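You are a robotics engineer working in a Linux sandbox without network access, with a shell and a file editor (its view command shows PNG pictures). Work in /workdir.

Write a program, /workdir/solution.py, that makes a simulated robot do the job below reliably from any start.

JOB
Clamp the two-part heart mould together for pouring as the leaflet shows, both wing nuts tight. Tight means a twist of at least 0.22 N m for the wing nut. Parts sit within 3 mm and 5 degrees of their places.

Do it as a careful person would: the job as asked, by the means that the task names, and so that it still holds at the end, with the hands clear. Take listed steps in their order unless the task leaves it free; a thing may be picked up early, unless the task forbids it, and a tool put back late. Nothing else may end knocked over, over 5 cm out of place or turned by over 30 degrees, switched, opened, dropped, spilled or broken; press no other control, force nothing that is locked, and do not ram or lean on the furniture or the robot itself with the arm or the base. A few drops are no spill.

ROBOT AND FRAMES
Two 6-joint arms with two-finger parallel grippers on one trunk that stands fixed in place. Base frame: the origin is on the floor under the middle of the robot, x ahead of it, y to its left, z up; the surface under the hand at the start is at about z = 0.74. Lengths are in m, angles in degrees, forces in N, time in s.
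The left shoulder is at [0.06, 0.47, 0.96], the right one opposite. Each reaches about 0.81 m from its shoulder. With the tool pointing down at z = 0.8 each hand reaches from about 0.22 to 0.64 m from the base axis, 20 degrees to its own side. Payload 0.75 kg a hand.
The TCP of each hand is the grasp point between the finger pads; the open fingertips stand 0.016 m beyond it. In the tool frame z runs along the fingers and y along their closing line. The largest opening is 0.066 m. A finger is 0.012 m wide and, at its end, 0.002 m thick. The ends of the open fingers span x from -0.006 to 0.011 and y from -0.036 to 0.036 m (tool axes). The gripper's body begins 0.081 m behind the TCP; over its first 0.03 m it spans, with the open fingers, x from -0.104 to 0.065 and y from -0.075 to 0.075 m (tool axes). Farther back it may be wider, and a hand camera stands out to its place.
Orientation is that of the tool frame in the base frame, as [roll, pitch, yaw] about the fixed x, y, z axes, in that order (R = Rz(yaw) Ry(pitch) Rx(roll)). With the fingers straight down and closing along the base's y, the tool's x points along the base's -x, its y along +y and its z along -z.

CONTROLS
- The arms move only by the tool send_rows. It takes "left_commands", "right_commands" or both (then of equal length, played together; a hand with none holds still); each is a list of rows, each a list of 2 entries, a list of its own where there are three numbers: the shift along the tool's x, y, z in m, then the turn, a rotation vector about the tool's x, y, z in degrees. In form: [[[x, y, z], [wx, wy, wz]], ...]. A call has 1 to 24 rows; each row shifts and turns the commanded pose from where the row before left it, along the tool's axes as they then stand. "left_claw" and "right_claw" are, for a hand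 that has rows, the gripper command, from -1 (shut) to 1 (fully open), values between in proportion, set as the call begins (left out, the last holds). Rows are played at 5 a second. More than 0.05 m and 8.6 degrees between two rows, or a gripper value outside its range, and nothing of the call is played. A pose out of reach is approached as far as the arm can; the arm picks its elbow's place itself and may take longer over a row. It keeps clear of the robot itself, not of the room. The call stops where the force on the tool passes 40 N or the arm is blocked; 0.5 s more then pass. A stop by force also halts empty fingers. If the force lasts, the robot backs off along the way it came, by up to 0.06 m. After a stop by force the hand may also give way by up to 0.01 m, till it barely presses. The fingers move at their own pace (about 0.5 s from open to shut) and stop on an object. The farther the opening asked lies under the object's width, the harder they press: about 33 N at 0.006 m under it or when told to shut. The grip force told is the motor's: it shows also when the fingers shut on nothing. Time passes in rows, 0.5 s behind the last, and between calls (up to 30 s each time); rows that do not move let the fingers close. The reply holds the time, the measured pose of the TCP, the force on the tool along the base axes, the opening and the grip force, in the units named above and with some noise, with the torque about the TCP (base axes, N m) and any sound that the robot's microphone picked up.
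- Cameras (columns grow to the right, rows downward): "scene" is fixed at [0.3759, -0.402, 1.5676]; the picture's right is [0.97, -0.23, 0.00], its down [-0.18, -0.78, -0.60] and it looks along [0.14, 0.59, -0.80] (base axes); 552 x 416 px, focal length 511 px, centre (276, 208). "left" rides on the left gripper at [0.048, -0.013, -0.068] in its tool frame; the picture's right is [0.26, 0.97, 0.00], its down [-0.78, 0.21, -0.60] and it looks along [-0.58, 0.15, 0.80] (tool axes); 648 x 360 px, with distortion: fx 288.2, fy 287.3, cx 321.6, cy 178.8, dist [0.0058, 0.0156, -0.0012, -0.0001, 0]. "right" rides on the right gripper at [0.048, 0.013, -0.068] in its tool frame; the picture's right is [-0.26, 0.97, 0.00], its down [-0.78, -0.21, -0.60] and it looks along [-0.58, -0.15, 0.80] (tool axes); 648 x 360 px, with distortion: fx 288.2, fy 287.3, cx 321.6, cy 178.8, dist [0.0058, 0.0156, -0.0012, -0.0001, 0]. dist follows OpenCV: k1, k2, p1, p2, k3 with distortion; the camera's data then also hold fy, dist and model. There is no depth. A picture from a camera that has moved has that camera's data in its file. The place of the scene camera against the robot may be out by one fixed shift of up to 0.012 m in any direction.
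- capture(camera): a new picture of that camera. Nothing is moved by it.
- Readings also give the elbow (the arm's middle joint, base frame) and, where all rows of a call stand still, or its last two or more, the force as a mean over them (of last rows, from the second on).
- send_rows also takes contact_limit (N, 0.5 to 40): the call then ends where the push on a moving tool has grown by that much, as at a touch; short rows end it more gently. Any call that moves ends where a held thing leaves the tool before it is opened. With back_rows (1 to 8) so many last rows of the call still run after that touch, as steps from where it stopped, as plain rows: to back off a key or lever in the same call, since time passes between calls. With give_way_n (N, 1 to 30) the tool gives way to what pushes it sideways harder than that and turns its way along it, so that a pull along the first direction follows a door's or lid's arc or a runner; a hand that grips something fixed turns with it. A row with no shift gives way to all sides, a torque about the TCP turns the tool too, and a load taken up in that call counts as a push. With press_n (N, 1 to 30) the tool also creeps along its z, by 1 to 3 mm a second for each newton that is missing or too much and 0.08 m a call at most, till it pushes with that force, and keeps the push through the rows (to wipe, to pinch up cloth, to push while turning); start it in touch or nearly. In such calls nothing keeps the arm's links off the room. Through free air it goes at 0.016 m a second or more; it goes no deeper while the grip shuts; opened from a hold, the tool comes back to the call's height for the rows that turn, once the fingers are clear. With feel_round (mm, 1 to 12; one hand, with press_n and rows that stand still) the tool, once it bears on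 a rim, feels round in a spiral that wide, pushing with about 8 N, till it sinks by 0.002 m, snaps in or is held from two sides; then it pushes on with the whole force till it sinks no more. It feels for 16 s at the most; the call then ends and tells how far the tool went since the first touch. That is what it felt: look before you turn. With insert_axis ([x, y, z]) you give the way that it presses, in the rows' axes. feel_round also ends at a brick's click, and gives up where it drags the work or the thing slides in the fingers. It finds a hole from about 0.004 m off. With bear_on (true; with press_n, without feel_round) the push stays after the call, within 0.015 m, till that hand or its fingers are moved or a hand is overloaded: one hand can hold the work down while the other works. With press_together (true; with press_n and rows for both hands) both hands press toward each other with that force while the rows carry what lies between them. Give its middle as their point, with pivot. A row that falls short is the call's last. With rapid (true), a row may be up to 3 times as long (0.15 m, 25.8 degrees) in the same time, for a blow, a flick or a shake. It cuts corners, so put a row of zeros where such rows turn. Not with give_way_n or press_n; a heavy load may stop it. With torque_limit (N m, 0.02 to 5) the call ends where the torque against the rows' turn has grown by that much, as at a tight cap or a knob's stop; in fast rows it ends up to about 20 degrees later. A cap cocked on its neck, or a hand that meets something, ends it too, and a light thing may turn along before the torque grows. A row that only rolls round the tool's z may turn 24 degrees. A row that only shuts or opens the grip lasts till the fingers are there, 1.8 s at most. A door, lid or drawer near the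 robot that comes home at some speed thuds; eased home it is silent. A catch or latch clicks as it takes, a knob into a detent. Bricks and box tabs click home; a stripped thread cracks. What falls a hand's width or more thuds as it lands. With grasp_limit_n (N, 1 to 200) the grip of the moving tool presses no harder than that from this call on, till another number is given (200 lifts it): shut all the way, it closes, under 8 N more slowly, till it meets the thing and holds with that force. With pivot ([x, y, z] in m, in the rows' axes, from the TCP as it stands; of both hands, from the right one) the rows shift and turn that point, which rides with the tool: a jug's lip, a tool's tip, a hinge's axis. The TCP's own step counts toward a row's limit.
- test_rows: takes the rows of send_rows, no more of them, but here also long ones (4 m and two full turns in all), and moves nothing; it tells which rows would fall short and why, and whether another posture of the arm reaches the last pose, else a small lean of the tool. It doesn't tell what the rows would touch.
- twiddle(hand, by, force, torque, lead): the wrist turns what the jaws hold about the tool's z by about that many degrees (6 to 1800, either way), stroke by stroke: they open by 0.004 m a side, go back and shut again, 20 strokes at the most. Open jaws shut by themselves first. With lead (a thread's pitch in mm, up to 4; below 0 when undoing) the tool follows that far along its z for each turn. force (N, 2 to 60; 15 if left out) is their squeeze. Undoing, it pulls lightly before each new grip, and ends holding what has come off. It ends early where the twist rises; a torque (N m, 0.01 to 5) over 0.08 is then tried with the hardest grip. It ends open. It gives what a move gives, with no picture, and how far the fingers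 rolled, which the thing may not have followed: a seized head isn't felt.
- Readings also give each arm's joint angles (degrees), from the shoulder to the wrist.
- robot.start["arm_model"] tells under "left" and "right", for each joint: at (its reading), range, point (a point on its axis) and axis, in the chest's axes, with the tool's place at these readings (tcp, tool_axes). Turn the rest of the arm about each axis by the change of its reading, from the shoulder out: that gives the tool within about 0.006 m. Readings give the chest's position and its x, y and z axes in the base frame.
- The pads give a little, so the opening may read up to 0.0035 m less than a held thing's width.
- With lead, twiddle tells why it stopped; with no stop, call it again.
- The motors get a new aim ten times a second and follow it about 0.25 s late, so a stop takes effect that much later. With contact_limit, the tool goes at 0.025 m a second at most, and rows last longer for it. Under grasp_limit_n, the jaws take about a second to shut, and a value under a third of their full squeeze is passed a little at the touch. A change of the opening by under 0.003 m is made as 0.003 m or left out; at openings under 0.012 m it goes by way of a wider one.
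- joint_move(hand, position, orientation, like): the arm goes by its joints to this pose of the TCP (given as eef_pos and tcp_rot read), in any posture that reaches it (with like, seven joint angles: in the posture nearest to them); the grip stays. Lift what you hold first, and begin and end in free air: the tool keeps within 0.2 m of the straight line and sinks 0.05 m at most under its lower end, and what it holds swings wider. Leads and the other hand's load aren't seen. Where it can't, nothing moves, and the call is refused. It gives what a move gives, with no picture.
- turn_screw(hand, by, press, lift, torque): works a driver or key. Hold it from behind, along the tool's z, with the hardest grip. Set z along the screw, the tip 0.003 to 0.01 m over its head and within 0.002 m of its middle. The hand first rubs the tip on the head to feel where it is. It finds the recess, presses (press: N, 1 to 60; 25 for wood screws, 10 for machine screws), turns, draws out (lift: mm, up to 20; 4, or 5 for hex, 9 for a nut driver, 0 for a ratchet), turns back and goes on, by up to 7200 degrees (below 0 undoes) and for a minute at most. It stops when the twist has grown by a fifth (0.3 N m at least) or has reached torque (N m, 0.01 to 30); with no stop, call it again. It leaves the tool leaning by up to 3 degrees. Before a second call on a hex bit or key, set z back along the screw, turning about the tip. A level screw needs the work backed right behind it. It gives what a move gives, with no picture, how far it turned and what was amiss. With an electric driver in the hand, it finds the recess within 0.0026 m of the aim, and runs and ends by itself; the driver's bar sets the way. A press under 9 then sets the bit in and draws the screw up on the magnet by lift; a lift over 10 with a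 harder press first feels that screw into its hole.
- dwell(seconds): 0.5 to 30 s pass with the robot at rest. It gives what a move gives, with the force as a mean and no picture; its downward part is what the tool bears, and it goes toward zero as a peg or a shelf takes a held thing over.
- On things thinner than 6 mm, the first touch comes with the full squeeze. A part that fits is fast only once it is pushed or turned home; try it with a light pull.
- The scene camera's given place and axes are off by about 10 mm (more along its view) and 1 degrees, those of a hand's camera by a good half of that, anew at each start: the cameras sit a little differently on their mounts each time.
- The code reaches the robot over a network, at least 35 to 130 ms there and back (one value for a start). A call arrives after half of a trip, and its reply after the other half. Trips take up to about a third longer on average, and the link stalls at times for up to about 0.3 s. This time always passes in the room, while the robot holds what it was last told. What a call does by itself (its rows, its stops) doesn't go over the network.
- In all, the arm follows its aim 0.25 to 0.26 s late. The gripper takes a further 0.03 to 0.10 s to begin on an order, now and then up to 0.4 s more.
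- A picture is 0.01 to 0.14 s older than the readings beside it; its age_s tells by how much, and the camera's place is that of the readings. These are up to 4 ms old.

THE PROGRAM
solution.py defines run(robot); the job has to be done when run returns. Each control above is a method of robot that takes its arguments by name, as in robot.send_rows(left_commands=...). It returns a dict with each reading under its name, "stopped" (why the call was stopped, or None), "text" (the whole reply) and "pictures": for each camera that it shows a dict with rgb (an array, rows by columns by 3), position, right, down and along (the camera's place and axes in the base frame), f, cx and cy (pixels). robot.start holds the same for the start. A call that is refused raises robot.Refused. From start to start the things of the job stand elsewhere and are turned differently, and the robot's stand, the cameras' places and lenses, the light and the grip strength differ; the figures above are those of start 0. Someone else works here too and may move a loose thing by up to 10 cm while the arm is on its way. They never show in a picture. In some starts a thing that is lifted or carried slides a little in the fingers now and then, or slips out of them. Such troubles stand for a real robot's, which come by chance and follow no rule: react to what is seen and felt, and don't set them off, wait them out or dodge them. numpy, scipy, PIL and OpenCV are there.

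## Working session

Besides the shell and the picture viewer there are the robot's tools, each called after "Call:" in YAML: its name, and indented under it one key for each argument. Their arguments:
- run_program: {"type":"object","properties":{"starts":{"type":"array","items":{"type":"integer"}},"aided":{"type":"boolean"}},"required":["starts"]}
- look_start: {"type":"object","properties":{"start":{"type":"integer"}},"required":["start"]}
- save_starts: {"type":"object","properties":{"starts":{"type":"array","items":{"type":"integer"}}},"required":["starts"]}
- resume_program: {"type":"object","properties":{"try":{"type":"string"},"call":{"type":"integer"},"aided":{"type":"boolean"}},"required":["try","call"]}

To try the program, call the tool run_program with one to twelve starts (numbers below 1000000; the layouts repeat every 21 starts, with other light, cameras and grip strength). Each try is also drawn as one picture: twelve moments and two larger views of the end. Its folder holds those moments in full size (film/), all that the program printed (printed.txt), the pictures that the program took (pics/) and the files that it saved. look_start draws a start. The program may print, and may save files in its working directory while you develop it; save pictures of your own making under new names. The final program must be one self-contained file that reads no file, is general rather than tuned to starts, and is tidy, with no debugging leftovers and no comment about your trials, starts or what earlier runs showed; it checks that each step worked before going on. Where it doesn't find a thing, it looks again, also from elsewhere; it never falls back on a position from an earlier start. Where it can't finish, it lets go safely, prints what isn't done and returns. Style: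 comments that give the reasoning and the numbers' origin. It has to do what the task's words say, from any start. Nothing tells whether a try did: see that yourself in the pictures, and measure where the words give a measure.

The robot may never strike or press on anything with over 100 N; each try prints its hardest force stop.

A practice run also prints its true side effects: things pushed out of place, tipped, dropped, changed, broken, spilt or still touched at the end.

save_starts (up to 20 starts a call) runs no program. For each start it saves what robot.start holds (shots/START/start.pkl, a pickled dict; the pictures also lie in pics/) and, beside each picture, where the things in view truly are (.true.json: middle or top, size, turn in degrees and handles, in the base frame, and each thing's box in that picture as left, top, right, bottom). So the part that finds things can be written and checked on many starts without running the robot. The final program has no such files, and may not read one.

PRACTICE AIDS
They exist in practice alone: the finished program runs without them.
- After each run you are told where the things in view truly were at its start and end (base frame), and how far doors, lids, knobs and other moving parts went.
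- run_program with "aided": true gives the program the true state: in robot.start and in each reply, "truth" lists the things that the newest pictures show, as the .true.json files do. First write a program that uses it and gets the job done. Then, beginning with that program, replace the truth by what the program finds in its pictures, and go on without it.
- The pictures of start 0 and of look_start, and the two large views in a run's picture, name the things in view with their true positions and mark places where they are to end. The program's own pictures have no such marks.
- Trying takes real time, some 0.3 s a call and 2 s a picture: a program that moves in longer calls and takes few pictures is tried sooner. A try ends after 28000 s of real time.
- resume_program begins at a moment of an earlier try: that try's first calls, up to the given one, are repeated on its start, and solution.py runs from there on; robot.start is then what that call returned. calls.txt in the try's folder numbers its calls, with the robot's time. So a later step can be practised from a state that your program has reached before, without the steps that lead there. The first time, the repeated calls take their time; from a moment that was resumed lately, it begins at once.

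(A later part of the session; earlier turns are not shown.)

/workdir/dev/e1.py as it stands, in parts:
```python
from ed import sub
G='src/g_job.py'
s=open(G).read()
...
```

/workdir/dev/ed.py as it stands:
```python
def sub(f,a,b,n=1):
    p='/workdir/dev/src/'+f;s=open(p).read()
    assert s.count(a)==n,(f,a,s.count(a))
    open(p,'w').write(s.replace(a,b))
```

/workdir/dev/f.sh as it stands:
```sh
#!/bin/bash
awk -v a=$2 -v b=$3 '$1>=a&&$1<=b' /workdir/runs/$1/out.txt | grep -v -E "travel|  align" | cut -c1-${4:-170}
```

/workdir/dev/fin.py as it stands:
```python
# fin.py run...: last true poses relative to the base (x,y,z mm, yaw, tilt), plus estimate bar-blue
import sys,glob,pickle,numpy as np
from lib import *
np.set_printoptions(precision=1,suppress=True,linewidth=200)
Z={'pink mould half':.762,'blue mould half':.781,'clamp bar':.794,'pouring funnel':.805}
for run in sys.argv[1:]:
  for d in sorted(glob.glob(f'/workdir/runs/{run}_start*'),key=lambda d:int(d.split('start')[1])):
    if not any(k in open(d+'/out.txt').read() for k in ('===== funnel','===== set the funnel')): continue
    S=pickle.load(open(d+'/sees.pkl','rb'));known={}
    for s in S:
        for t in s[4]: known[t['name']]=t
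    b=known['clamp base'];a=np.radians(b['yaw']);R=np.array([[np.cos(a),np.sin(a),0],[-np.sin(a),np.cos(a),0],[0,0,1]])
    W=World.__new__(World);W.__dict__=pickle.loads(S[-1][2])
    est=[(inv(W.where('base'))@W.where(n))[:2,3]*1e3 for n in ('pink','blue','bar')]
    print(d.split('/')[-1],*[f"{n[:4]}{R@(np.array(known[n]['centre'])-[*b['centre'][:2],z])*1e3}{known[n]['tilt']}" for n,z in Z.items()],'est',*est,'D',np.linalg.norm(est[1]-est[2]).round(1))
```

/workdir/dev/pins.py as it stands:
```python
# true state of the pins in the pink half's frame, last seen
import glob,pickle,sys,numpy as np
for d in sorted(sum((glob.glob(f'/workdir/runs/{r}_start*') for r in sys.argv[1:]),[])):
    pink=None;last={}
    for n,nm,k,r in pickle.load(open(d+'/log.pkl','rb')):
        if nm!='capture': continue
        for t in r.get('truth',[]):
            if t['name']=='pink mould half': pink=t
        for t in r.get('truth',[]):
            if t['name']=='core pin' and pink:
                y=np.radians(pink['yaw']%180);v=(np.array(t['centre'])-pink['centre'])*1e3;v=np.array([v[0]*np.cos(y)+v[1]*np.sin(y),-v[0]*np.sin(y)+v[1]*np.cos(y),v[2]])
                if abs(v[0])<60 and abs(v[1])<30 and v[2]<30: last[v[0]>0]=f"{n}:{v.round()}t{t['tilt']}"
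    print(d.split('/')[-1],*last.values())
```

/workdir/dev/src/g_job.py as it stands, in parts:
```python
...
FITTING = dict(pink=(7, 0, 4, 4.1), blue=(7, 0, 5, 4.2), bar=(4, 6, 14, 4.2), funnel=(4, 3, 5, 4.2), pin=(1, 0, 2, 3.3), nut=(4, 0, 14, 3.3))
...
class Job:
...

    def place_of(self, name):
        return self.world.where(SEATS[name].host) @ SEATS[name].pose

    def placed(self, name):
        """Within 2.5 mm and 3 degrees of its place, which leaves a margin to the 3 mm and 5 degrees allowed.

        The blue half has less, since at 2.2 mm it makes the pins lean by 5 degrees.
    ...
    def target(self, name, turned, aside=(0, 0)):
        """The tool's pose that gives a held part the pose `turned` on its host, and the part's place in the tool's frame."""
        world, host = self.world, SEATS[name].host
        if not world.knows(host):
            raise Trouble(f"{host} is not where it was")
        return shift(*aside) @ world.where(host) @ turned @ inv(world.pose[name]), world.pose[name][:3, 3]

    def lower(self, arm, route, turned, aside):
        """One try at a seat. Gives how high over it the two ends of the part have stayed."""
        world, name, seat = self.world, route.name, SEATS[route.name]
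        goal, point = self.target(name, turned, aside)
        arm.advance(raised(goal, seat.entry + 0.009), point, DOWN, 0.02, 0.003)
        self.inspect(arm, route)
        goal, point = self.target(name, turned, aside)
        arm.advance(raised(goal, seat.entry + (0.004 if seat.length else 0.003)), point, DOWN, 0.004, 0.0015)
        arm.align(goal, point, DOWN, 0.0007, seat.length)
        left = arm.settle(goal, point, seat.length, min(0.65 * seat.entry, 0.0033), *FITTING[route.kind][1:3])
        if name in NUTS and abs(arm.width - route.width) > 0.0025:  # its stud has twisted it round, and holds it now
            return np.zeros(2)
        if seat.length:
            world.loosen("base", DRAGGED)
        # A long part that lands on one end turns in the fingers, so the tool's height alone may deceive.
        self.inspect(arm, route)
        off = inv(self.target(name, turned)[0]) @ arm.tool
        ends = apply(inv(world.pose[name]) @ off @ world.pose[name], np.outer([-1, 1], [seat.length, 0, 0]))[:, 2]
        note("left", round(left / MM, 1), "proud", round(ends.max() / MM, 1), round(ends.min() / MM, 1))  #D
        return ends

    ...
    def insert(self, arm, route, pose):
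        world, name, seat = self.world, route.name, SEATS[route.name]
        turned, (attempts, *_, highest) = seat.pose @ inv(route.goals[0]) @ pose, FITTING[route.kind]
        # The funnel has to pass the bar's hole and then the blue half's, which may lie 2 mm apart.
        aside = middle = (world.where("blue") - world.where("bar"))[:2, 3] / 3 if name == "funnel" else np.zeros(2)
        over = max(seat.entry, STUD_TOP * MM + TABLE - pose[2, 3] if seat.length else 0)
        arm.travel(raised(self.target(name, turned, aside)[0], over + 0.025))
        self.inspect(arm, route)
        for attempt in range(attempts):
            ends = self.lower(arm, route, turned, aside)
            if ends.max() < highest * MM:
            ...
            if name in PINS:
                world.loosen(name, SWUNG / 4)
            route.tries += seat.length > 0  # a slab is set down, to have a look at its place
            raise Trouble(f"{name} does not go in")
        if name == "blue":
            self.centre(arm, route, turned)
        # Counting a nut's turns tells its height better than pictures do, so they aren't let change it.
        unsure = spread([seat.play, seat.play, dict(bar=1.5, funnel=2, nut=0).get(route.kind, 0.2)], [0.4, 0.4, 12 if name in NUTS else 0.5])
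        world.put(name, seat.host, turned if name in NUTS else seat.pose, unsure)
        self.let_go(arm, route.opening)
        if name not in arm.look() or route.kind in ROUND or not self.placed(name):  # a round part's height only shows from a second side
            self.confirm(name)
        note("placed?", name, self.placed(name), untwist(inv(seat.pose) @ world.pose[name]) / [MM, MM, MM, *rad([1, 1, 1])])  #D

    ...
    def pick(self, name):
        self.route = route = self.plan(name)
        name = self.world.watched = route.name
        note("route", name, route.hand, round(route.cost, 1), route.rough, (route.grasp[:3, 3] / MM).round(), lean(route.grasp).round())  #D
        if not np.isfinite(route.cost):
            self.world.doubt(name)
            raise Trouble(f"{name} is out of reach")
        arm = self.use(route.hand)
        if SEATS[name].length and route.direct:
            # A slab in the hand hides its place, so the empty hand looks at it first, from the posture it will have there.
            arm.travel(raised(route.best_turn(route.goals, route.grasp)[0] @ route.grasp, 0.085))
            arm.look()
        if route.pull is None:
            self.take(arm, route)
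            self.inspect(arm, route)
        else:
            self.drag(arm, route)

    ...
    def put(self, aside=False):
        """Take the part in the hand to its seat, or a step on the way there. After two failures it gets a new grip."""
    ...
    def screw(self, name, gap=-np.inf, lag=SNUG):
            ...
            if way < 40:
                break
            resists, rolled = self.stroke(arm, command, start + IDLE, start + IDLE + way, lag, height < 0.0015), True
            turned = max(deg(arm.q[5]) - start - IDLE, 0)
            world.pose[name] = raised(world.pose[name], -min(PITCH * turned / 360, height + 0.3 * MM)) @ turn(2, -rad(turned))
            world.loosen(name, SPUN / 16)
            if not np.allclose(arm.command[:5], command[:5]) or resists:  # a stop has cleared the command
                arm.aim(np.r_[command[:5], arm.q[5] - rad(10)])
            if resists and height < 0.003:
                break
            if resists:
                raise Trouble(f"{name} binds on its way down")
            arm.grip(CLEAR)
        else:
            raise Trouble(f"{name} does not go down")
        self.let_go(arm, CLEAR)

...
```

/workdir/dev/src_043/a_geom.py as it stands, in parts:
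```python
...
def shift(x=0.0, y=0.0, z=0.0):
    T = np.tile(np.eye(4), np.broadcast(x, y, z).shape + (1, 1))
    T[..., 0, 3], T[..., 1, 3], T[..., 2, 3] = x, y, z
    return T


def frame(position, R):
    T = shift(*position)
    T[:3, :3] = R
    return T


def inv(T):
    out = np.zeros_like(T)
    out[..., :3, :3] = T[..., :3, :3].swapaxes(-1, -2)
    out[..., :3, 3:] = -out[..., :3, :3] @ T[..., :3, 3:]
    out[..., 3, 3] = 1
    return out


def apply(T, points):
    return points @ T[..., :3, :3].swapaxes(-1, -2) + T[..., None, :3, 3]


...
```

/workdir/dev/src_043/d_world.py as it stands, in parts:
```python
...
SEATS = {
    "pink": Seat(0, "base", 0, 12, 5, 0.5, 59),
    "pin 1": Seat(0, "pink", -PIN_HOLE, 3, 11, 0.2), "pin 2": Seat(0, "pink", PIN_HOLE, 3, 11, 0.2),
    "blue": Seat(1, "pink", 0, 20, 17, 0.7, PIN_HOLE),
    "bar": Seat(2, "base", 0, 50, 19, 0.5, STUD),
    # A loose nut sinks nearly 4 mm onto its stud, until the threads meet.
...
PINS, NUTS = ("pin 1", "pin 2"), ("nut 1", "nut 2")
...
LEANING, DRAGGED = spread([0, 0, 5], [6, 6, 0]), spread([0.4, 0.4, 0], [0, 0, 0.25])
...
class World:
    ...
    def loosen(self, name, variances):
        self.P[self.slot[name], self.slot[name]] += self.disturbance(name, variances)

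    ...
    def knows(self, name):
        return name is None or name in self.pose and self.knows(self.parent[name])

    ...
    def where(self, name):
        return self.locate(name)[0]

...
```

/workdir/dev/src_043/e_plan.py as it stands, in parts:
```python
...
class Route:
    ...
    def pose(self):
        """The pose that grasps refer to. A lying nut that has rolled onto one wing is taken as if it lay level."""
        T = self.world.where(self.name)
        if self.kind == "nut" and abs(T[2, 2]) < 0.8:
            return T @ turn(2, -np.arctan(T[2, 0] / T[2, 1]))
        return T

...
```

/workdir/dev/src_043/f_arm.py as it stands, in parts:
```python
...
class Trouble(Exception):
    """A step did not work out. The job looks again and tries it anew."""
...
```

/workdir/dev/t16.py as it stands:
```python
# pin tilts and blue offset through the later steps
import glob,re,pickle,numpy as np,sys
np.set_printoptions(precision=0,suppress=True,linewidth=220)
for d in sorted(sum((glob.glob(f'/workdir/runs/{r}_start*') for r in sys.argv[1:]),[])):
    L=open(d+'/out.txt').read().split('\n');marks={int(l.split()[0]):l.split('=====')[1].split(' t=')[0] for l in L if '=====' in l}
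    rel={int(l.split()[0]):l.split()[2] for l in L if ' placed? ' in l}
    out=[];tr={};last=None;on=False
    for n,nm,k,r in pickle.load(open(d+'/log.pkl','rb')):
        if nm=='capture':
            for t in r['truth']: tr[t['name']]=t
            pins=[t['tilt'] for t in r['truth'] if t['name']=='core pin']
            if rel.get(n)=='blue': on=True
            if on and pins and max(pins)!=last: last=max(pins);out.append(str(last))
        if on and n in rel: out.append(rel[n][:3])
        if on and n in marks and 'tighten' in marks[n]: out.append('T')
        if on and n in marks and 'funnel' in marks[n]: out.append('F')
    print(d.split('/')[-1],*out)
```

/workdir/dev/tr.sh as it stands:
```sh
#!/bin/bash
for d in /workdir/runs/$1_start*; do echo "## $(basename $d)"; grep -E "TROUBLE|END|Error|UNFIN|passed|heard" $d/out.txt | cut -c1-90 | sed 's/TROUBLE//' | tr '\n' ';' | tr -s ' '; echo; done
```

```bash
cd /workdir/dev; python3 - <<'EOF'
from ed import sub
sub('g_job.py','''    def place_of(self, name):
        return self.world.where(SEATS[name].host) @ SEATS[name].pose
''','''    def place_of(self, name):
        host = SEATS[name].host
        if not self.world.knows(host):
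            raise Trouble(f"{host} is not where it was")
        return self.world.where(host) @ SEATS[name].pose
''')
sub('g_job.py','''        """The tool's pose that gives a held part the pose `turned` on its host, and the part's place in the tool's frame."""
        world, host = self.world, SEATS[name].host
        if not world.knows(host):
            raise Trouble(f"{host} is not where it was")
        return shift(*aside) @ world.where(host) @ turned @ inv(world.pose[name]), world.pose[name][:3, 3]
''','''        """The tool's pose that seats a held part, turned in a way that fits, and the part's place in the tool's frame."""
        held = self.world.pose[name]
        return shift(*aside) @ self.place_of(name) @ turned @ inv(held), held[:3, 3]
''')
sub('g_job.py','''        off = inv(self.target(name, turned)[0]) @ arm.tool
        ends = apply(inv(world.pose[name]) @ off @ world.pose[name], np.outer([-1, 1], [seat.length, 0, 0]))[:, 2]
''','''        ends = apply(inv(self.place_of(name)) @ world.where(name), np.outer([-1, 1], [seat.length, 0, 0]))[:, 2]
''')
sub('g_job.py','''turned, (attempts, *_, highest) = seat.pose @ inv(route.goals[0]) @ pose, FITTING[route.kind]''','''turned, (attempts, *_, highest) = inv(route.goals[0]) @ pose, FITTING[route.kind]''')
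sub('g_job.py','''world.put(name, seat.host, turned if name in NUTS else seat.pose, unsure)''','''world.put(name, seat.host, seat.pose @ turned if name in NUTS else seat.pose, unsure)''')
EOF
./f.sh 043_start84 835 927 150 | cut -c1-200 | head -80; ./f.sh 043_start97 0 2000 120 | grep -E "route|=====|left |placed|destin"
```

```text
 835   feel [ 0.07 -0.77] [ 0.61 -0.08 10.37] 2.3
 836   feel [0.58 0.76] [ 0.44  0.24 10.27] 2.7
 837   feel [-1.08 -0.19] [-0.25  1.32 10.36] 3.4
 838   feel [ 1.04 -0.66] [ 1.69 -1.95 10.24] 2.5
 841   upset funnel
 841   see l bar:0.49/53[ 3.9  0.9 -0.2  0.9  0.1] funnel^:0.72/113[ 5.8 -1.  -1.2  0.  -0.9]
 841 left 10.2 proud 8.1 8.1
 844   advance [(-0.2, -0.0, 0.1)]
 846   see l bar:0.68/52[ 3.9  0.9 -0.2  0.9  0.1] funnel^:0.62/142[ 6.6 -1.2 -1.5  0.  -1.1]
 847   advance [(-0.7, -0.4, 0.4)]
 853   advance [(-0.5, 0.1, 21.0), (-0.2, -0.1, 17.4), (-0.2, 0.1, 14.4), (0.1, -0.4, 13.4), (0.4, -0.5, 13.3)]
 854   feel [-0.41  0.37] [ 0.36 -0.61  9.66] 1.7
 855   feel [ 0.07 -0.77] [ 0.01 -0.22  9.98] 1.9
 856   feel [0.58 0.76] [ 0.13 -0.71  9.57] 2.8
 857   feel [-1.08 -0.19] [-1.19  0.71  9.99] 2.5
 858   feel [ 1.04 -0.66] [-0.06 -1.04  9.77] 2.9
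 861   see l bar:0.51/57[ 3.9  0.9 -0.2  0.9  0.1] funnel^:0.74/112[ 6.6 -1.9 -2.   0.  -1.6]
 861 left 9.8 proud 8.3 8.3
 863 TROUBLE funnel does not go in
 865 destination [0.49 0.14 0.78] True
 869   see l bar:0.65/30[ 3.8  0.9 -0.2  0.8  0.1] funnel^:0.67/143[ 4.  -0.9 -1.4  0.  -0.8]
 870   advance [(0.3, -0.8, 0.1)]
 872   see l bar!:0.37/38 funnel^:0.68/143[ 4.1 -0.5 -1.6  0.  -0.7]
 873   advance [(-1.6, -1.9, 1.4)]
 880   advance [(1.5, -1.7, 21.6)]
 881   feel [-0.41  0.37] [ 0.12 -1.28 17.87] 1.9
 882   feel [ 0.07 -0.77] [-0.03 -1.08 17.85] 2.1
 883   feel [0.58 0.76] [ 0.16 -0.94 17.54] 3.2
 884   feel [-1.08 -0.19] [-3.71 -0.3  17.46] 1.8
 885   feel [ 1.04 -0.66] [-1.39 -2.49 14.63] 3.2
 888   advance [(-0.3, -0.1, 14.9), (-0.6, -0.2, 12.8), (-0.4, -0.5, 12.4)]
 891   see l blue!:0.38/34 bar!:0.29/42 funnel^:0.73/111[ 4.5 -1.3 -2.   0.  -0. ]
 891 left 8.9 proud 7.3 7.3
 894   advance [(-0.7, -1.6, -0.0)]
 896   see l bar:0.51/39[ 3.8  1.  -0.2  0.8  0.1] funnel^:0.68/143[ 4.6 -1.  -2.3  0.  -0.8]
 897   advance [(-1.0, -0.6, 1.0)]
 901   advance [(1.2, -1.7, 21.1)]
 902   feel [-0.41  0.37] [-1.02 -0.59 17.75] 1.2
 903   feel [ 0.07 -0.77] [-1.27 -1.63 16.76] 1.9
 904   feel [0.58 0.76] [-0.34 -2.79 13.88] 3.5
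 914   advance [(-0.1, -0.7, 14.0), (-0.0, -1.0, 12.2), (-0.0, -1.3, 11.3), (-0.1, -1.1, 9.8), (-0.0, -1.3, 7.9), (-0.1, -1.4, 6.4), (-0.2, -1.3, 4.9)
 917   see l blue!:0.41/39 bar!:0.27/32 funnel^:0.81/96[ 4.2 -0.8 -2.   0.  -0.1]
 917 left -0.4 proud -1.7 -1.7
 923   see l bar:0.49/55[ 2.8  2.  -0.2  0.8  0. ] funnel:0.84/174[ 4.2  1.6 -0.8  0.   0.2]
 926   upset base
 926   upset bar
 926   see l bar:0.86/147[ 3.7  1.3  0.4 -0.4  1.9] funnel:0.92/171[4.3 1.1 0.  0.  1.9]
 926 placed? funnel True [-1.39 -1.97 -0.34  0.07  0.22 -0.08]
 927 END t=1009.1 real=2501
   0 ===== lay the pink half in the fence t=0 real=0
  20 route pink left 9.2 False [11.  0. 22.] 30.0
  38 destination [0.52 0.03 0.75] True
  66 left 7.2 proud 8.9 7.0
  84 left 1.8 proud 2.4 1.1
  90 placed? pink True [-0.01 -0.2   0.21  0.1  -0.01  0.26]
  90 ===== set the first pin t=80.9 real=171
  90 route pin 1 right 3.4 False [ 2. -0. 40.] 25.0
 108 destination [ 0.51 -0.    0.76] True
 126 left -0.1 proud 0.1 0.1
 136 placed? pin 1 True [ 0.17 -0.11  0.05  0.26  0.23  0.01]
 136 ===== set the second pin t=123.4 real=244
 136 route pin 2 right 8.6 False [ 4. -0. 39.] 35.0
 159 destination [0.38 0.09 0.74] False
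 174 route pin 2 left 2.1 False [ 1. -0. 40.] 20.0
 193 destination [0.52 0.06 0.76] True
 211 left 0.5 proud 0.4 0.4
 221 placed? pin 2 True [-0.14 -0.17  0.01  0.27 -0.03  0.01]
 221 ===== lay the blue half on t=201.4 real=389
 221 route blue left 12.0 False [-3.  0. 24.] 20.0
 237 destination [ 0.38 -0.    0.74] False
 252 route blue right 7.2 False [12.  0. 21.] 35.0
 272 destination [0.52 0.03 0.77] True
 295 left 10.5 proud 6.2 5.9
 316 left 11.0 proud 11.3 11.2
 337 left 10.9 proud 11.7 11.1
 364 left 0.8 proud 1.2 0.4
 370 placed? blue True [ 0.46 -1.14  0.13  0.01 -0.03 -0.21]
 370 ===== lay the bar on t=321.8 real=678
 370 route bar right 10.2 False [-46.  13.  22.] 40.0
 396 route bar right 20.7 True [-82.   4.  14.] 36.0
 411 destination [ 0.36 -0.26  0.74] False
 428 route bar right 5.2 False [50.  0. 18.] 25.0
 447 destination [0.52 0.03 0.79] True
 475 left 2.3 proud 3.0 0.1
 481 placed? bar True [ 0.44 -0.06  0.94 -0.06 -0.08  0.12]
 481 ===== run the first nut down t=429.0 real=929
 481 route nut 1 right 8.4 False [ 0. 11. 17.] 65.0
 498 destination [ 0.38 -0.27  0.74] False
 513 route nut 1 right 1.7 False [ 0.  6. 25.] 15.0
 528 destination [ 0.5  -0.05  0.81] True
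 546 left 1.4 proud 1.7 1.7
 552 placed? nut 1 True [-0.14  0.15 -0.   -0.24 -0.11 79.32]
 627 ===== run the second nut down t=628.8 real=1442
 627 route nut 2 right 8.5 False [ 0. 11. 17.] 65.0
 647 destination [0.38 0.09 0.74] False
 663 route nut 2 left 1.3 False [ 0.  6. 25.] 15.0
 681 destination [0.53 0.11 0.81] True
 697 left 1.8 proud 1.8 1.8
 703 placed? nut 2 True [ -0.05   0.12  -0.    -0.1   -0.06 -50.19]
 703 station nut 2 left 2.7 10.0
 784 STOP stopped in row 22 (left hand): the torque grew by the amount asked; the commanded pose is now the measured one
 794 STOP stopped in row 10 (left hand): the torque grew by the amount asked; the commanded pose is now the measured one
 800 STOP stopped (left hand): the held thing left the tool; the commanded pose is now the measured one
 804 ===== tighten the first nut t=881.8 real=2095
 847 STOP stopped (right hand): the held thing left the tool; the commanded pose is now the measured one
 851 ===== tighten the second nut t=949.5 real=2245
 851 station nut 2 left 3.1 10.0
 865 STOP stopped in row 10 (left hand): the torque grew by the amount asked; the commanded pose is now the measured one
 870 STOP stopped (left hand): the held thing left the tool; the commanded pose is now the measured one
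 874 ===== set the funnel in t=974.5 real=2285
 874 route funnel left 5.8 False [ 2. -0. 54.] 35.0
 890 destination [0.52 0.03 0.78] True
 914 left 10.1 proud 9.8 9.8
 941 left 3.3 proud 2.7 2.7
 950 placed? funnel False [ 0.64 -0.75  2.95 -0.93  0.54  0.04]
 950 route funnel left 3.8 False [ 1. -0. 54.] 30.0
 968 destination [0.52 0.03 0.78] True
 988 left 12.1 proud 12.1 12.1
1008 left 8.3 proud 8.0 8.0
1031 left 9.9 proud 10.0 10.0
1053 left 0.1 proud -0.0 -0.0
1062 placed? funnel True [ 0.02 -1.22  0.27 -0.14 -0.06  0.02]
```

```bash
cd /workdir/dev; python3 - <<'EOF'
from ed import sub
sub('g_job.py','''        if SEATS[name].length and route.direct:
            # A slab in the hand hides its place, so the empty hand looks at it first, from the posture it will have there.
''','''        if name not in PINS + NUTS and route.direct:
            # A large part in the hand hides its place, so the empty hand looks at it first, from the posture it will have there.
''')
sub('g_job.py','''            if resists and height < 0.003:
                break
''','''            if resists and height < 0.003:
                world.loosen("base", 4 * DRAGGED)
                break
''')
EOF
./mk.py tr=10 n=1400; python3 -c "import lib"
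```

```text
(no output)
```

Call:
run_program:
  starts: [85,89,90,93,94,96,98,99,101,102,104,181]
  aided: true

```text
start 85: the program ran to its end; ended at 866 s after 712 calls; force stops 0; side effects: none; picture: runs/044_start85/film.png
truly, at the start (base frame, m): clamp base middle [0.341, 0.02, 0.774], turned 141.0 degrees; pink mould half middle [0.339, 0.224, 0.75], turned 92.0 degrees; core pin middle [0.559, -0.171, 0.765], turned -126.0 degrees; core pin middle [0.536, -0.204, 0.765], turned -126.0 degrees; blue mould half middle [0.567, 0.227, 0.749], turned -99.0 degrees; clamp bar middle [0.617, -0.018, 0.756], turned -66.0 degrees; pouring funnel middle [0.512, -0.371, 0.765], turned 27.0 degrees; wing nut middle [0.522, 0.123, 0.748], turned 12.0 degrees; wing nut middle [0.298, -0.332, 0.748], turned 161.0 degrees; parts block middle [0.533, -0.208, 0.75], turned -126.0 degrees; clamp bar rest middle [0.617, -0.018, 0.746], turned -66.0 degrees; cottage ridge beam middle [0.514, 0.36, 0.746], turned -90.0 degrees
truly, at the end (base frame, m): clamp base middle [0.342, 0.022, 0.774], turned 139.0 degrees; pink mould half middle [0.342, 0.021, 0.762], turned -41.0 degrees; blue mould half middle [0.342, 0.022, 0.781], turned -41.0 degrees; clamp bar middle [0.341, 0.022, 0.794], turned 139.0 degrees; pouring funnel middle [0.342, 0.022, 0.805], turned -144.0 degrees; wing nut middle [0.283, 0.073, 0.808], turned -180.0 degrees; wing nut middle [0.401, -0.029, 0.808], turned 169.0 degrees; cottage roof slab middle [0.514, 0.433, 0.754], turned 90.0 degrees; cottage ridge beam middle [0.514, 0.36, 0.746], turned -90.0 degrees; cottage base middle [0.519, 0.647, 0.752], turned -90.0 degrees; parts block middle [0.533, -0.208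, 0.75], turned -126.0 degrees

start 89: the program ran to its end; ended at 957 s after 871 calls; force stops 0; side effects: none; picture: runs/044_start89/film.png
truly, at the start (base frame, m): clamp base middle [0.404, 0.005, 0.774], turned 32.0 degrees; pink mould half middle [0.316, 0.217, 0.75], turned 80.0 degrees; core pin middle [0.562, -0.143, 0.765], turned -102.0 degrees; core pin middle [0.554, -0.182, 0.765], turned -102.0 degrees; blue mould half middle [0.446, 0.295, 0.749], turned 67.0 degrees; clamp bar middle [0.594, 0.045, 0.756], turned -93.0 degrees; pouring funnel middle [0.289, -0.246, 0.765], turned 37.0 degrees; wing nut middle [0.635, -0.105, 0.748], turned 95.0 degrees; wing nut middle [0.571, -0.324, 0.748], turned 21.0 degrees; parts block middle [0.553, -0.187, 0.75], turned -102.0 degrees; clamp bar rest middle [0.594, 0.045, 0.746], turned -93.0 degrees; cottage ridge beam middle [0.514, 0.411, 0.746], turned -90.0 degrees
truly, at the end (base frame, m): clamp base middle [0.404, 0.005, 0.774], turned 32.0 degrees; pink mould half middle [0.404, 0.006, 0.762], turned -148.0 degrees; blue mould half middle [0.404, 0.005, 0.781], turned 32.0 degrees; clamp bar middle [0.404, 0.006, 0.794], turned -148.0 degrees; pouring funnel middle [0.289, -0.246, 0.765], turned 37.0 degrees; wing nut middle [0.425, -0.173, 0.751], turned 150.0 degrees; wing nut middle [0.571, -0.324, 0.748], turned 21.0 degrees; cottage ridge beam middle [0.514, 0.411, 0.746], turned -90.0 degrees; cottage roof slab middle [0.514, 0.483, 0.754], turned 90.0 degrees; cottage roof slab middle [0.514, 0.563, 0.754], turned -90.0 degrees
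UNFINISHED nut 1 can't be fitted

start 90: the program ran to its end; ended at 905 s after 714 calls; force stops 0; side effects: none; picture: runs/044_start90/film.png
truly, at the start (base frame, m): clamp base middle [0.408, -0.009, 0.774], turned -117.0 degrees; pink mould half middle [0.388, 0.301, 0.75], turned 177.0 degrees; core pin middle [0.572, -0.135, 0.765], turned -91.0 degrees; core pin middle [0.572, -0.175, 0.765], turned -91.0 degrees; blue mould half middle [0.528, 0.208, 0.749], turned 13.0 degrees; clamp bar middle [0.585, 0.039, 0.756], turned -60.0 degrees; pouring funnel middle [0.651, -0.238, 0.765], turned -10.0 degrees; wing nut middle [0.466, -0.212, 0.748], turned 143.0 degrees; wing nut middle [0.441, -0.268, 0.748], turned 30.0 degrees; parts block middle [0.572, -0.18, 0.75], turned -91.0 degrees; clamp bar rest middle [0.585, 0.039, 0.746], turned -60.0 degrees
truly, at the end (base frame, m): clamp base middle [0.408, -0.008, 0.774], turned -118.0 degrees; pink mould half middle [0.407, -0.009, 0.762], turned -118.0 degrees; blue mould half middle [0.408, -0.007, 0.781], turned -118.0 degrees; clamp bar middle [0.408, -0.008, 0.794], turned -118.0 degrees; pouring funnel middle [0.409, -0.006, 0.805], turned 8.0 degrees; wing nut middle [0.371, -0.077, 0.808], turned -147.0 degrees; wing nut middle [0.444, 0.061, 0.808], turned 149.0 degrees; cottage ridge beam middle [0.514, 0.41, 0.746], turned -90.0 degrees; cottage roof heart middle [0.649, 0.422, 0.764], turned -90.0 degrees

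start 93: the program ran to its end; ended at 888 s after 757 calls; force stops 0; side effects: none; picture: runs/044_start93/film.png
truly, at the start (base frame, m): clamp base middle [0.366, -0.091, 0.774], turned 55.0 degrees; pink mould half middle [0.451, 0.281, 0.75], turned 9.0 degrees; core pin middle [0.584, -0.073, 0.765], turned -93.0 degrees; core pin middle [0.582, -0.113, 0.765], turned -93.0 degrees; blue mould half middle [0.622, 0.274, 0.749], turned -175.0 degrees; clamp bar middle [0.533, 0.12, 0.756], turned -88.0 degrees; pouring funnel middle [0.511, -0.255, 0.765], turned 106.0 degrees; wing nut middle [0.369, 0.172, 0.748], turned 20.0 degrees; wing nut middle [0.506, -0.022, 0.748], turned -4.0 degrees; clamp bar rest middle [0.533, 0.12, 0.746], turned -88.0 degrees; parts block middle [0.582, -0.118, 0.75], turned -93.0 degrees
truly, at the end (base frame, m): clamp base middle [0.368, -0.093, 0.774], turned 54.0 degrees; pink mould half middle [0.369, -0.093, 0.762], turned 54.0 degrees; blue mould half middle [0.368, -0.094, 0.781], turned 53.0 degrees; clamp bar middle [0.367, -0.094, 0.794], turned 54.0 degrees; wing nut middle [0.414, -0.03, 0.808], turned -28.0 degrees; wing nut middle [0.321, -0.156, 0.808], turned -27.0 degrees

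start 94: the program ran to its end; ended at 844 s after 685 calls; force stops 0; side effects: none; picture: runs/044_start94/film.png
truly, at the start (base frame, m): clamp base middle [0.335, 0.02, 0.774], turned 94.0 degrees; pink mould half middle [0.392, 0.24, 0.75], turned 77.0 degrees; core pin middle [0.566, -0.188, 0.765], turned -86.0 degrees; blue mould half middle [0.561, 0.213, 0.749], turned -141.0 degrees; clamp bar middle [0.541, 0.026, 0.756], turned -116.0 degrees; pouring funnel middle [0.665, -0.174, 0.765], turned -120.0 degrees; wing nut middle [0.463, -0.233, 0.748], turned 49.0 degrees; wing nut middle [0.376, -0.15, 0.748], turned 73.0 degrees; clamp bar rest middle [0.541, 0.026, 0.746], turned -116.0 degrees; parts block middle [0.566, -0.193, 0.75], turned -86.0 degrees; cottage ridge beam middle [0.514, 0.41, 0.746], turned -90.0 degrees
truly, at the end (base frame, m): clamp base middle [0.335, 0.021, 0.774], turned 93.0 degrees; pink mould half middle [0.335, 0.021, 0.762], turned -87.0 degrees; blue mould half middle [0.336, 0.021, 0.781], turned 93.0 degrees; clamp bar middle [0.335, 0.021, 0.794], turned -87.0 degrees; pouring funnel middle [0.336, 0.021, 0.805], turned -114.0 degrees; wing nut middle [0.331, 0.098, 0.808], turned -84.0 degrees; wing nut middle [0.339, -0.057, 0.808], turned 103.0 degrees; cottage ridge beam middle [0.514, 0.41, 0.746], turned -90.0 degrees

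start 96: the program ran to its end; ended at 1124 s after 1010 calls; force stops 1, the hardest at 40 N; side effects: none; picture: runs/044_start96/film.png
truly, at the start (base frame, m): clamp base middle [0.444, 0.001, 0.774], turned -10.0 degrees; pink mould half middle [0.416, 0.188, 0.75], turned 6.0 degrees; core pin middle [0.528, -0.299, 0.765], turned -89.0 degrees; core pin middle [0.529, -0.339, 0.765], turned -89.0 degrees; blue mould half middle [0.582, 0.202, 0.749], turned 55.0 degrees; clamp bar middle [0.623, -0.04, 0.756], turned -89.0 degrees; pouring funnel middle [0.423, -0.135, 0.765], turned -25.0 degrees; wing nut middle [0.28, -0.255, 0.748], turned -139.0 degrees; wing nut middle [0.558, -0.146, 0.748], turned 2.0 degrees; cottage ridge beam middle [0.514, 0.31, 0.746], turned -90.0 degrees; clamp bar rest middle [0.623, -0.04, 0.746], turned -89.0 degrees; cottage roof slab middle [0.514, 0.383, 0.754], turned 90.0 degrees
truly, at the end (base frame, m): clamp base middle [0.445, 0.002, 0.774], turned -10.0 degrees; pink mould half middle [0.446, 0.001, 0.762], turned -10.0 degrees; blue mould half middle [0.446, 0.001, 0.781], turned -11.0 degrees; clamp bar middle [0.446, 0.001, 0.794], turned -10.0 degrees; pouring funnel middle [0.447, 0.002, 0.805], turned -131.0 degrees; wing nut middle [0.368, 0.015, 0.808], turned 120.0 degrees; wing nut middle [0.522, -0.012, 0.808], turned -109.0 degrees; cottage roof slab middle [0.514, 0.462, 0.754], turned -90.0 degrees; cottage roof slab middle [0.514, 0.383, 0.754], turned 90.0 degrees; parts block middle [0.529, -0.344, 0.75], turned -89.0 degrees; cottage ridge beam middle [0.514, 0.31, 0.746], turned -90.0 degrees; cottage base middle [0.519, 0.597, 0.752], turned -90.0 degrees

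start 98: the program ran to its end; ended at 900 s after 760 calls; force stops 0; side effects: none; picture: runs/044_start98/film.png
truly, at the start (base frame, m): clamp base middle [0.429, 0.015, 0.774], turned 142.0 degrees; pink mould half middle [0.439, 0.228, 0.75], turned 42.0 degrees; core pin middle [0.633, -0.181, 0.765], turned -95.0 degrees; core pin middle [0.629, -0.22, 0.765], turned -95.0 degrees; blue mould half middle [0.598, 0.239, 0.749], turned 85.0 degrees; clamp bar middle [0.618, 0.02, 0.756], turned -69.0 degrees; pouring funnel middle [0.452, -0.275, 0.765], turned 13.0 degrees; wing nut middle [0.526, -0.221, 0.748], turned 55.0 degrees; wing nut middle [0.408, -0.173, 0.748], turned 25.0 degrees; parts block middle [0.629, -0.225, 0.75], turned -95.0 degrees; clamp bar rest middle [0.618, 0.02, 0.746], turned -69.0 degrees; cottage ridge beam middle [0.514, 0.36, 0.746], turned -90.0 degrees
truly, at the end (base frame, m): clamp base middle [0.431, 0.015, 0.774], turned 139.0 degrees; pink mould half middle [0.431, 0.015, 0.762], turned -41.0 degrees; blue mould half middle [0.432, 0.016, 0.781], turned 139.0 degrees; clamp bar middle [0.431, 0.016, 0.794], turned -41.0 degrees; pouring funnel middle [0.432, 0.016, 0.805], turned 174.0 degrees; wing nut middle [0.372, 0.066, 0.808], turned -3.0 degrees; wing nut middle [0.49, -0.036, 0.808], turned 129.0 degrees; cottage roof slab middle [0.514, 0.433, 0.754], turned 90.0 degrees; cottage roof slab middle [0.514, 0.512, 0.754], turned -90.0 degrees; cottage ridge beam middle [0.514, 0.36, 0.746], turned -90.0 degrees; cottage base middle [0.519, 0.647, 0.752], turned -90.0 degrees

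start 99: the program ran to its end; ended at 922 s after 737 calls; force stops 0; side effects: none; picture: runs/044_start99/film.png
truly, at the start (base frame, m): clamp base middle [0.363, -0.055, 0.774], turned -49.0 degrees; pink mould half middle [0.449, 0.139, 0.75], turned 90.0 degrees; core pin middle [0.634, -0.218, 0.765], turned -88.0 degrees; core pin middle [0.635, -0.258, 0.765], turned -88.0 degrees; blue mould half middle [0.579, 0.089, 0.749], turned -156.0 degrees; clamp bar middle [0.604, -0.076, 0.756], turned -87.0 degrees; pouring funnel middle [0.345, -0.281, 0.765], turned -82.0 degrees; wing nut middle [0.501, -0.177, 0.748], turned -9.0 degrees; wing nut middle [0.599, -0.395, 0.748], turned 91.0 degrees; parts block middle [0.635, -0.263, 0.75], turned -88.0 degrees
truly, at the end (base frame, m): clamp base middle [0.362, -0.056, 0.774], turned -48.0 degrees; pink mould half middle [0.362, -0.056, 0.762], turned 132.0 degrees; core pin middle [0.382, -0.079, 0.772], turned -77.0 degrees; core pin middle [0.341, -0.033, 0.772], turned -58.0 degrees; blue mould half middle [0.361, -0.057, 0.781], turned 132.0 degrees; clamp bar middle [0.361, -0.056, 0.794], turned 132.0 degrees; pouring funnel middle [0.361, -0.056, 0.805], turned -118.0 degrees; wing nut middle [0.31, 0.002, 0.808], turned 113.0 degrees; wing nut middle [0.414, -0.114, 0.808], turned 41.0 degrees

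start 101: the program ran to its end; ended at 975 s after 805 calls; force stops 0; side effects: none; picture: runs/044_start101/film.png
truly, at the start (base frame, m): clamp base middle [0.444, -0.038, 0.774], turned 107.0 degrees; pink mould half middle [0.428, 0.147, 0.75], turned 28.0 degrees; core pin middle [0.689, -0.201, 0.765], turned -86.0 degrees; core pin middle [0.691, -0.241, 0.765], turned -86.0 degrees; blue mould half middle [0.68, 0.208, 0.749], turned 59.0 degrees; clamp bar middle [0.652, -0.054, 0.756], turned -74.0 degrees; pouring funnel middle [0.489, -0.223, 0.765], turned -154.0 degrees; wing nut middle [0.415, -0.376, 0.748], turned 61.0 degrees; wing nut middle [0.41, -0.271, 0.748], turned 93.0 degrees; clamp bar rest middle [0.652, -0.054, 0.746], turned -74.0 degrees; cottage ridge beam middle [0.564, 0.36, 0.746], turned -90.0 degrees
truly, at the end (base frame, m): clamp base middle [0.444, -0.039, 0.774], turned 106.0 degrees; pink mould half middle [0.444, -0.039, 0.762], turned 106.0 degrees; blue mould half middle [0.444, -0.038, 0.781], turned 106.0 degrees; clamp bar middle [0.444, -0.038, 0.794], turned -74.0 degrees; pouring funnel middle [0.444, -0.038, 0.805], turned 179.0 degrees; wing nut middle [0.466, -0.113, 0.808], turned -44.0 degrees; wing nut middle [0.422, 0.036, 0.808], turned 152.0 degrees; cottage roof slab middle [0.564, 0.433, 0.754], turned 90.0 degrees; cottage ridge beam middle [0.564, 0.36, 0.746], turned -90.0 degrees; cottage roof slab middle [0.564, 0.512, 0.754], turned -90.0 degrees

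start 102: the program ran to its end; ended at 899 s after 785 calls; force stops 0; side effects: none; picture: runs/044_start102/film.png
truly, at the start (base frame, m): clamp base middle [0.371, 0.219, 0.774], turned -163.0 degrees; pink mould half middle [0.416, 0.407, 0.75], turned -137.0 degrees; core pin middle [0.592, -0.046, 0.765], turned -82.0 degrees; core pin middle [0.597, -0.085, 0.765], turned -82.0 degrees; blue mould half middle [0.658, 0.381, 0.749], turned 11.0 degrees; clamp bar middle [0.541, 0.187, 0.756], turned -86.0 degrees; pouring funnel middle [0.462, -0.154, 0.765], turned 116.0 degrees; wing nut middle [0.367, -0.062, 0.748], turned -170.0 degrees; wing nut middle [0.478, 0.112, 0.748], turned 98.0 degrees; clamp bar rest middle [0.541, 0.187, 0.746], turned -86.0 degrees; cottage ridge beam middle [0.514, 0.51, 0.746], turned -90.0 degrees; parts block middle [0.598, -0.09, 0.75], turned -82.0 degrees; cottage roof heart middle [0.649, 0.522, 0.764], turned -90.0 degrees; cottage roof slab middle [0.514, 0.583, 0.754], turned 90.0 degrees; cottage chimney middle [0.649, 0.597, 0.756], turned -90.0 degrees; cottage roof slab middle [0.514, 0.662, 0.754], turned -90.0 degrees
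truly, at the end (base frame, m): clamp base middle [0.371, 0.22, 0.774], turned -163.0 degrees; pink mould half middle [0.372, 0.22, 0.762], turned -163.0 degrees; blue mould half middle [0.371, 0.221, 0.781], turned 17.0 degrees; clamp bar middle [0.371, 0.22, 0.794], turned 17.0 degrees; pouring funnel middle [0.371, 0.221, 0.805], turned 62.0 degrees; wing nut middle [0.296, 0.197, 0.808], turned 90.0 degrees; wing nut middle [0.446, 0.242, 0.808], turned 64.0 degrees; cottage ridge beam middle [0.514, 0.51, 0.746], turned -90.0 degrees; cottage roof slab middle [0.514, 0.583, 0.754], turned 90.0 degrees; cottage roof slab middle [0.514, 0.662, 0.754], turned -90.0 degrees

start 104: the program ran to its end; ended at 827 s after 695 calls; force stops 0; side effects: none; picture: runs/044_start104/film.png
truly, at the start (base frame, m): clamp base middle [0.418, 0.067, 0.774], turned 60.0 degrees; pink mould half middle [0.418, 0.302, 0.75], turned -68.0 degrees; core pin middle [0.551, -0.105, 0.765], turned -97.0 degrees; core pin middle [0.547, -0.145, 0.765], turned -97.0 degrees; blue mould half middle [0.579, 0.308, 0.749], turned 138.0 degrees; clamp bar middle [0.595, 0.101, 0.756], turned -108.0 degrees; pouring funnel middle [0.744, -0.299, 0.765], turned -36.0 degrees; wing nut middle [0.547, -0.263, 0.748], turned -151.0 degrees; wing nut middle [0.41, -0.088, 0.748], turned -124.0 degrees; clamp bar rest middle [0.595, 0.101, 0.746], turned -108.0 degrees; parts block middle [0.546, -0.15, 0.75], turned -97.0 degrees; cottage ridge beam middle [0.514, 0.41, 0.746], turned -90.0 degrees; cottage roof slab middle [0.514, 0.483, 0.754], turned 90.0 degrees; cottage roof heart middle [0.649, 0.422, 0.764], turned -90.0 degrees
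truly, at the end (base frame, m): clamp base middle [0.418, 0.068, 0.774], turned 60.0 degrees; pink mould half middle [0.419, 0.068, 0.762], turned 60.0 degrees; blue mould half middle [0.418, 0.068, 0.781], turned 60.0 degrees; clamp bar middle [0.418, 0.068, 0.794], turned 60.0 degrees; pouring funnel middle [0.418, 0.069, 0.805], turned 43.0 degrees; wing nut middle [0.457, 0.136, 0.808], turned -121.0 degrees; wing nut middle [0.379, 0.001, 0.808], turned 110.0 degrees; cottage ridge beam middle [0.514, 0.41, 0.746], turned -90.0 degrees; cottage roof slab middle [0.514, 0.483, 0.754], turned 90.0 degrees

start 181: the program ran to its end; ended at 1076 s after 885 calls; force stops 0; side effects: none; picture: runs/044_start181/film.png
truly, at the start (base frame, m): clamp base middle [0.514, 0.022, 0.774], turned -102.0 degrees; pink mould half middle [0.45, 0.191, 0.75], turned 10.0 degrees; core pin middle [0.529, -0.233, 0.765], turned -87.0 degrees; core pin middle [0.531, -0.273, 0.765], turned -87.0 degrees; blue mould half middle [0.596, 0.22, 0.749], turned 99.0 degrees; clamp bar middle [0.647, -0.066, 0.756], turned -75.0 degrees; pouring funnel middle [0.365, -0.132, 0.765], turned 170.0 degrees; wing nut middle [0.599, -0.305, 0.748], turned -99.0 degrees; wing nut middle [0.451, -0.209, 0.748], turned 173.0 degrees; parts block middle [0.531, -0.278, 0.75], turned -87.0 degrees; cottage ridge beam middle [0.514, 0.36, 0.746], turned -90.0 degrees; clamp bar rest middle [0.647, -0.066, 0.746], turned -75.0 degrees; cottage roof slab middle [0.514, 0.433, 0.754], turned 90.0 degrees; cottage roof heart middle [0.649, 0.372, 0.764], turned -90.0 degrees
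truly, at the end (base frame, m): clamp base middle [0.515, 0.021, 0.774], turned -103.0 degrees; pink mould half middle [0.514, 0.022, 0.762], turned 77.0 degrees; blue mould half middle [0.515, 0.022, 0.781], turned 77.0 degrees; clamp bar middle [0.515, 0.022, 0.794], turned -103.0 degrees; pouring funnel middle [0.516, 0.022, 0.805], turned 67.0 degrees; wing nut middle [0.533, 0.097, 0.808], turned 120.0 degrees; wing nut middle [0.496, -0.055, 0.808], turned 107.0 degrees; cottage roof slab middle [0.514, 0.433, 0.754], turned 90.0 degrees; cottage ridge beam middle [0.514, 0.36, 0.746], turned -90.0 degrees; cottage roof slab middle [0.514, 0.512, 0.754], turned -90.0 degrees; parts block middle [0.53, -0.277, 0.75], turned -87.0 degrees; cottage base middle [0.519, 0.647, 0.752], turned -90.0 degrees
```

```bash
cd /workdir/dev; ./tr.sh 044; python3 fin.py 044; python3 pins.py 044; python3 t16.py 044; grep -h -E "centre|placed\? blue" /workdir/runs/044_start*/out.txt | cut -c1-70
```

```text
## 044_start101
 801 END t=974.8 real=1997;
## 044_start102
 233 blue does not show; 785 END t=898.9 real=1877;
## 044_start104
 692 END t=827.3 real=1689;
## 044_start181
 26 pink does not show; 882 END t=1075.7 real=2324;
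## 044_start85
 712 END t=865.8 real=1846;
## 044_start89
 410 missed nut 1; 471 missed nut 1; 868 UNFINISHED nut 1 can't be fitted; 869 END t=956.7 real=1478;
## 044_start90
 712 END t=904.6 real=1989;
## 044_start93
 756 END t=887.5 real=1826;
## 044_start94
 685 END t=843.7 real=1765;
## 044_start96
 26 pink does not show; 429 STOP stopped in row 1 (right hand): the force on the tool passed its limit at 40 N (t; 429 stopped in row 1 (right hand): the force on the tool passed its limit at 40 N; 535 missed nut 1; 548 nut 1 is not where it was;1010 END t=1124.3 real=2411;
## 044_start98
 103 pin 1 does not go in; 250 joint_move was refused: it found no way there; nothing moved; 252 joint_move was refused: it found no way there; nothing moved; 753 END t=900.0 real=1990;
## 044_start99
 735 END t=921.5 real=1901;
044_start85 pink[-0.7  0.8  0. ]0 blue[0. 0. 0.]0 clam[0.8 0.7 0. ]0 pour[0. 0. 0.]0 est [-0.1  0.1] [0.1 0.3] [ 1.2 -0.2] D 1.2
044_start90 pink[ 1.4 -0.4  0. ]0 blue[-0.9 -0.5  0. ]0 clam[0. 0. 0.]0 pour[-2.2 -0.1  0. ]0 est [ 0.2 -0.3] [ 1.4 -0.7] [0.7 0.3] D 1.2
044_start93 pink[ 0.6 -0.8  0. ]0 blue[-0.8 -0.6  0. ]0 clam[-1.4  0.2  0. ]0 pour[-0.8 -0.6  0. ]0 est [ 0.3 -0.5] [ 0.1 -0.8] [-0.5 -0.1] D 0.9
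044_start94 pink[0. 0. 0.]0 blue[-0.1 -1.   0. ]0 clam[0. 0. 0.]0 pour[-0.1 -1.   0. ]0 est [-0.5 -0.4] [-0.2 -1.5] [ 0.8 -0.1] D 1.7
044_start96 pink[ 1.2 -0.8  0. ]0 blue[ 1.2 -0.8  0. ]0 clam[ 1.2 -0.8  0. ]0 pour[2.  0.3 0. ]0 est [0.6 0.3] [ 1.1 -0.7] [-0.2 -0.4] D 1.3
044_start98 pink[0. 0. 0.]0 blue[-0.1 -1.4  0. ]0 clam[ 0.7 -0.8  0. ]0 pour[-0.1 -1.4  0. ]0 est [ 0.4 -0.1] [ 0.  -0.6] [1.  0.5] D 1.4
044_start99 pink[0. 0. 0.]0 blue[ 0.1 -1.4  0. ]0 clam[-0.7 -0.7  0. ]0 pour[-0.7 -0.7  0. ]0 est [-0.5  0.5] [-0.2  0.4] [0.4 0.8] D 0.7
044_start101 pink[0. 0. 0.]0 blue[ 1.  -0.3  0. ]0 clam[ 1.  -0.3  0. ]0 pour[ 1.  -0.3  0. ]0 est [-0.6  0.5] [-0.6  0.1] [ 0.7 -0.1] D 1.3
044_start102 pink[-1.   0.3  0. ]0 blue[-0.3 -1.   0. ]0 clam[0. 0. 0.]0 pour[-0.3 -1.   0. ]0 est [0.3 0.3] [1.  0.7] [0.5 0.7] D 0.6
044_start104 pink[ 0.5 -0.9  0. ]0 blue[0. 0. 0.]0 clam[0. 0. 0.]0 pour[0.9 0.5 0. ]0 est [ 0.2 -0.4] [-0.2 -0.1] [-0.3  0.3] D 0.4
044_start181 pink[-0.7 -1.2  0. ]0 blue[-1.  -0.2  0. ]0 clam[-1.  -0.2  0. ]0 pour[-1.2  0.7  0. ]0 est [ 0.6 -0.5] [ 0.7 -0.9] [ 0.6 -0.2] D 0.7
044_start101 800:[-31.  -0.  10.]t0 350:[31. -0. 10.]t2
044_start102 784:[-31.   0.  10.]t0 784:[30.  0. 10.]t0
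044_start104 231:[-31.   0.  10.]t1 231:[31.  1. 10.]t1
044_start181 371:[-31.   0.  10.]t1 615:[31. -1. 10.]t1
044_start85 280:[-31.   0.  10.]t0 280:[31.  1. 10.]t0
044_start89 285:[-31.  -1.  10.]t0 281:[31. -0. 10.]t0
044_start90 238:[-30.   0.  10.]t3 287:[31.  0. 10.]t3
044_start93 755:[-31.   1.  10.]t1 310:[32.  0. 10.]t0
044_start94 440:[-31.   0.  10.]t1 440:[31. -0. 10.]t0
044_start96 1009:[31.  0. 10.]t1 1009:[-30.  -0.  10.]t1
044_start98 322:[-31.  -1.  10.]t0 322:[31. -1. 10.]t0
044_start99 734:[-30.   1.  10.]t0 734:[31.  0. 10.]t0
044_start101 2 blu 1 2 1 2 1 0 bar nut nut T T F fun
044_start102 2 blu 0 bar nut nut T T F fun
044_start104 1 blu bar nut nut T T F fun
044_start181 2 blu bar nut 1 nut T T F fun
044_start85 0 blu bar nut nut T T F fun
044_start89 0 blu bar
044_start90 3 blu bar nut nut T T F fun
044_start93 0 blu bar nut nut T T F 1 fun
044_start94 0 blu 1 2 bar nut 1 nut T T F fun
044_start96 4 blu 6 3 2 3 2 blu 1 0 bar nut nut T 1 T 0 1 F fun
044_start98 2 blu 0 bar nut nut T T F fun
044_start99 0 blu bar nut nut T T F fun
 267   centre [ 1.17  2.28  0.87  0.44  0.14 -0.41]
 276   centre [-0.66  0.95  3.62  0.38  0.03  0.09]
 283   centre [-0.04 -0.36  2.64 -0.29  0.25 -0.01]
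 289 placed? blue True [-0.51  0.56  0.1   0.01  0.02  0.06]
 282   centre [ 0.42 -0.7  -0.17 -0.16 -0.1  -0.11]
 285   centre [-0.72  0.91  1.23  0.23  0.06 -0.05]
 293   centre [-0.18 -0.12  4.16  0.05  0.32 -0.04]
 299 placed? blue True [ 0.29 -0.03  0.16  0.13 -0.33 -0.05]
 189   centre [-0.61 -0.33  1.05 -0.09  0.23 -0.15]
 195 placed? blue True [-0.38  0.5   0.18  0.09  0.03 -0.06]
 278   centre [ 2.28  1.23  0.22  0.72 -0.19 -0.18]
 283   centre [ 0.34 -0.98  2.08 -0.05  0.06  0.32]
 292   centre [-1.31 -2.17  0.87  0.22  1.18  0.22]
 297   centre [-0.37 -0.84  1.48  0.01  0.09  0.08]
 312 placed? blue True [-0.37 -0.81  0.13 -0.16 -0.08 -0.19]
 194   centre [-0.13 -0.32  0.46 -0.07 -0.01 -0.28]
 200 placed? blue True [ 0.08  0.1   0.15 -0.01 -0.02 -0.18]
 235   centre [ 1.24  3.05  0.15  0.25 -0.54  0.13]
 238   centre [-0.56  0.08  1.53 -0.46 -0.04  0.14]
 244 placed? blue True [-0.45  0.1   0.1  -0.05  0.02  0.18]
 206   centre [ 1.12 -0.61  1.1  -0.54  0.26  0.12]
 214   centre [ 1.34  0.27  3.09 -0.1  -0.14  0.13]
 223   centre [ 0.87  1.32  1.94  0.53  0.18 -0.23]
 226   centre [ 0.5   0.62  1.66 -0.24  0.32 -0.18]
 235 placed? blue True [ 1.16 -0.21  0.12 -0.03 -0.06  0.22]
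 262   centre [-0.77 -0.56 -0.05 -0.12 -0.06  0.11]
 269   centre [-0.52 -0.55  4.24 -0.5   0.09 -0.03]
 275 placed? blue True [-0.37 -0.25  0.18 -0.06 -0.03  0.04]
 191   centre [ 0.84 -2.08  1.22 -0.11 -0.05  0.01]
 200   centre [ 2.07 -2.56  3.78 -0.45 -0.5   0.2 ]
 205   centre [ 0.97 -1.51  4.72 -0.13 -0.23 -0.14]
 208   centre [ 1.17 -1.71  4.95 -0.27 -0.3  -0.14]
 223 placed? blue True [-0.59 -0.84  0.15 -0.02 -0.22  0.06]
 299   centre [ 0.99 -0.03  0.24 -0.01 -0.21 -0.31]
 304   centre [ 1.08 -1.62  9.25  0.02  0.15 -0.1 ]
 309   centre [ 1.7  -1.36  6.03 -0.14 -0.05 -0.13]
 314   centre [ 1.25 -1.69  5.06 -0.44  0.01  0.27]
 326 placed? blue False [ 1.52 -1.47  0.1  -0.28 -0.1  -0.16]
 363   centre [ 1.56 -1.57  0.37  0.23 -0.3  -0.19]
 367   centre [ 0.64 -1.39  2.11  0.12 -0.18 -0.21]
 376   centre [ 1.25 -1.64  4.4  -0.05 -0.17  0.07]
 385   centre [ 1.06 -2.22  5.33 -0.29 -0.25 -0.07]
 400 placed? blue True [ 0.9   0.35  0.13 -0.21  0.13  0.11]
 218   centre [ 2.1  -1.83  0.18 -0.53 -0.17  0.13]
 223   centre [ 0.28  0.31  1.76 -0.2   0.21  0.25]
 229 placed? blue True [-0.11 -0.7   0.13  0.06  0.08  0.09]
 230   centre [-0.74  0.15  0.3   0.16 -0.22 -0.04]
 236 placed? blue True [ 0.12  0.29  0.07  0.02 -0.07 -0.07]
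```

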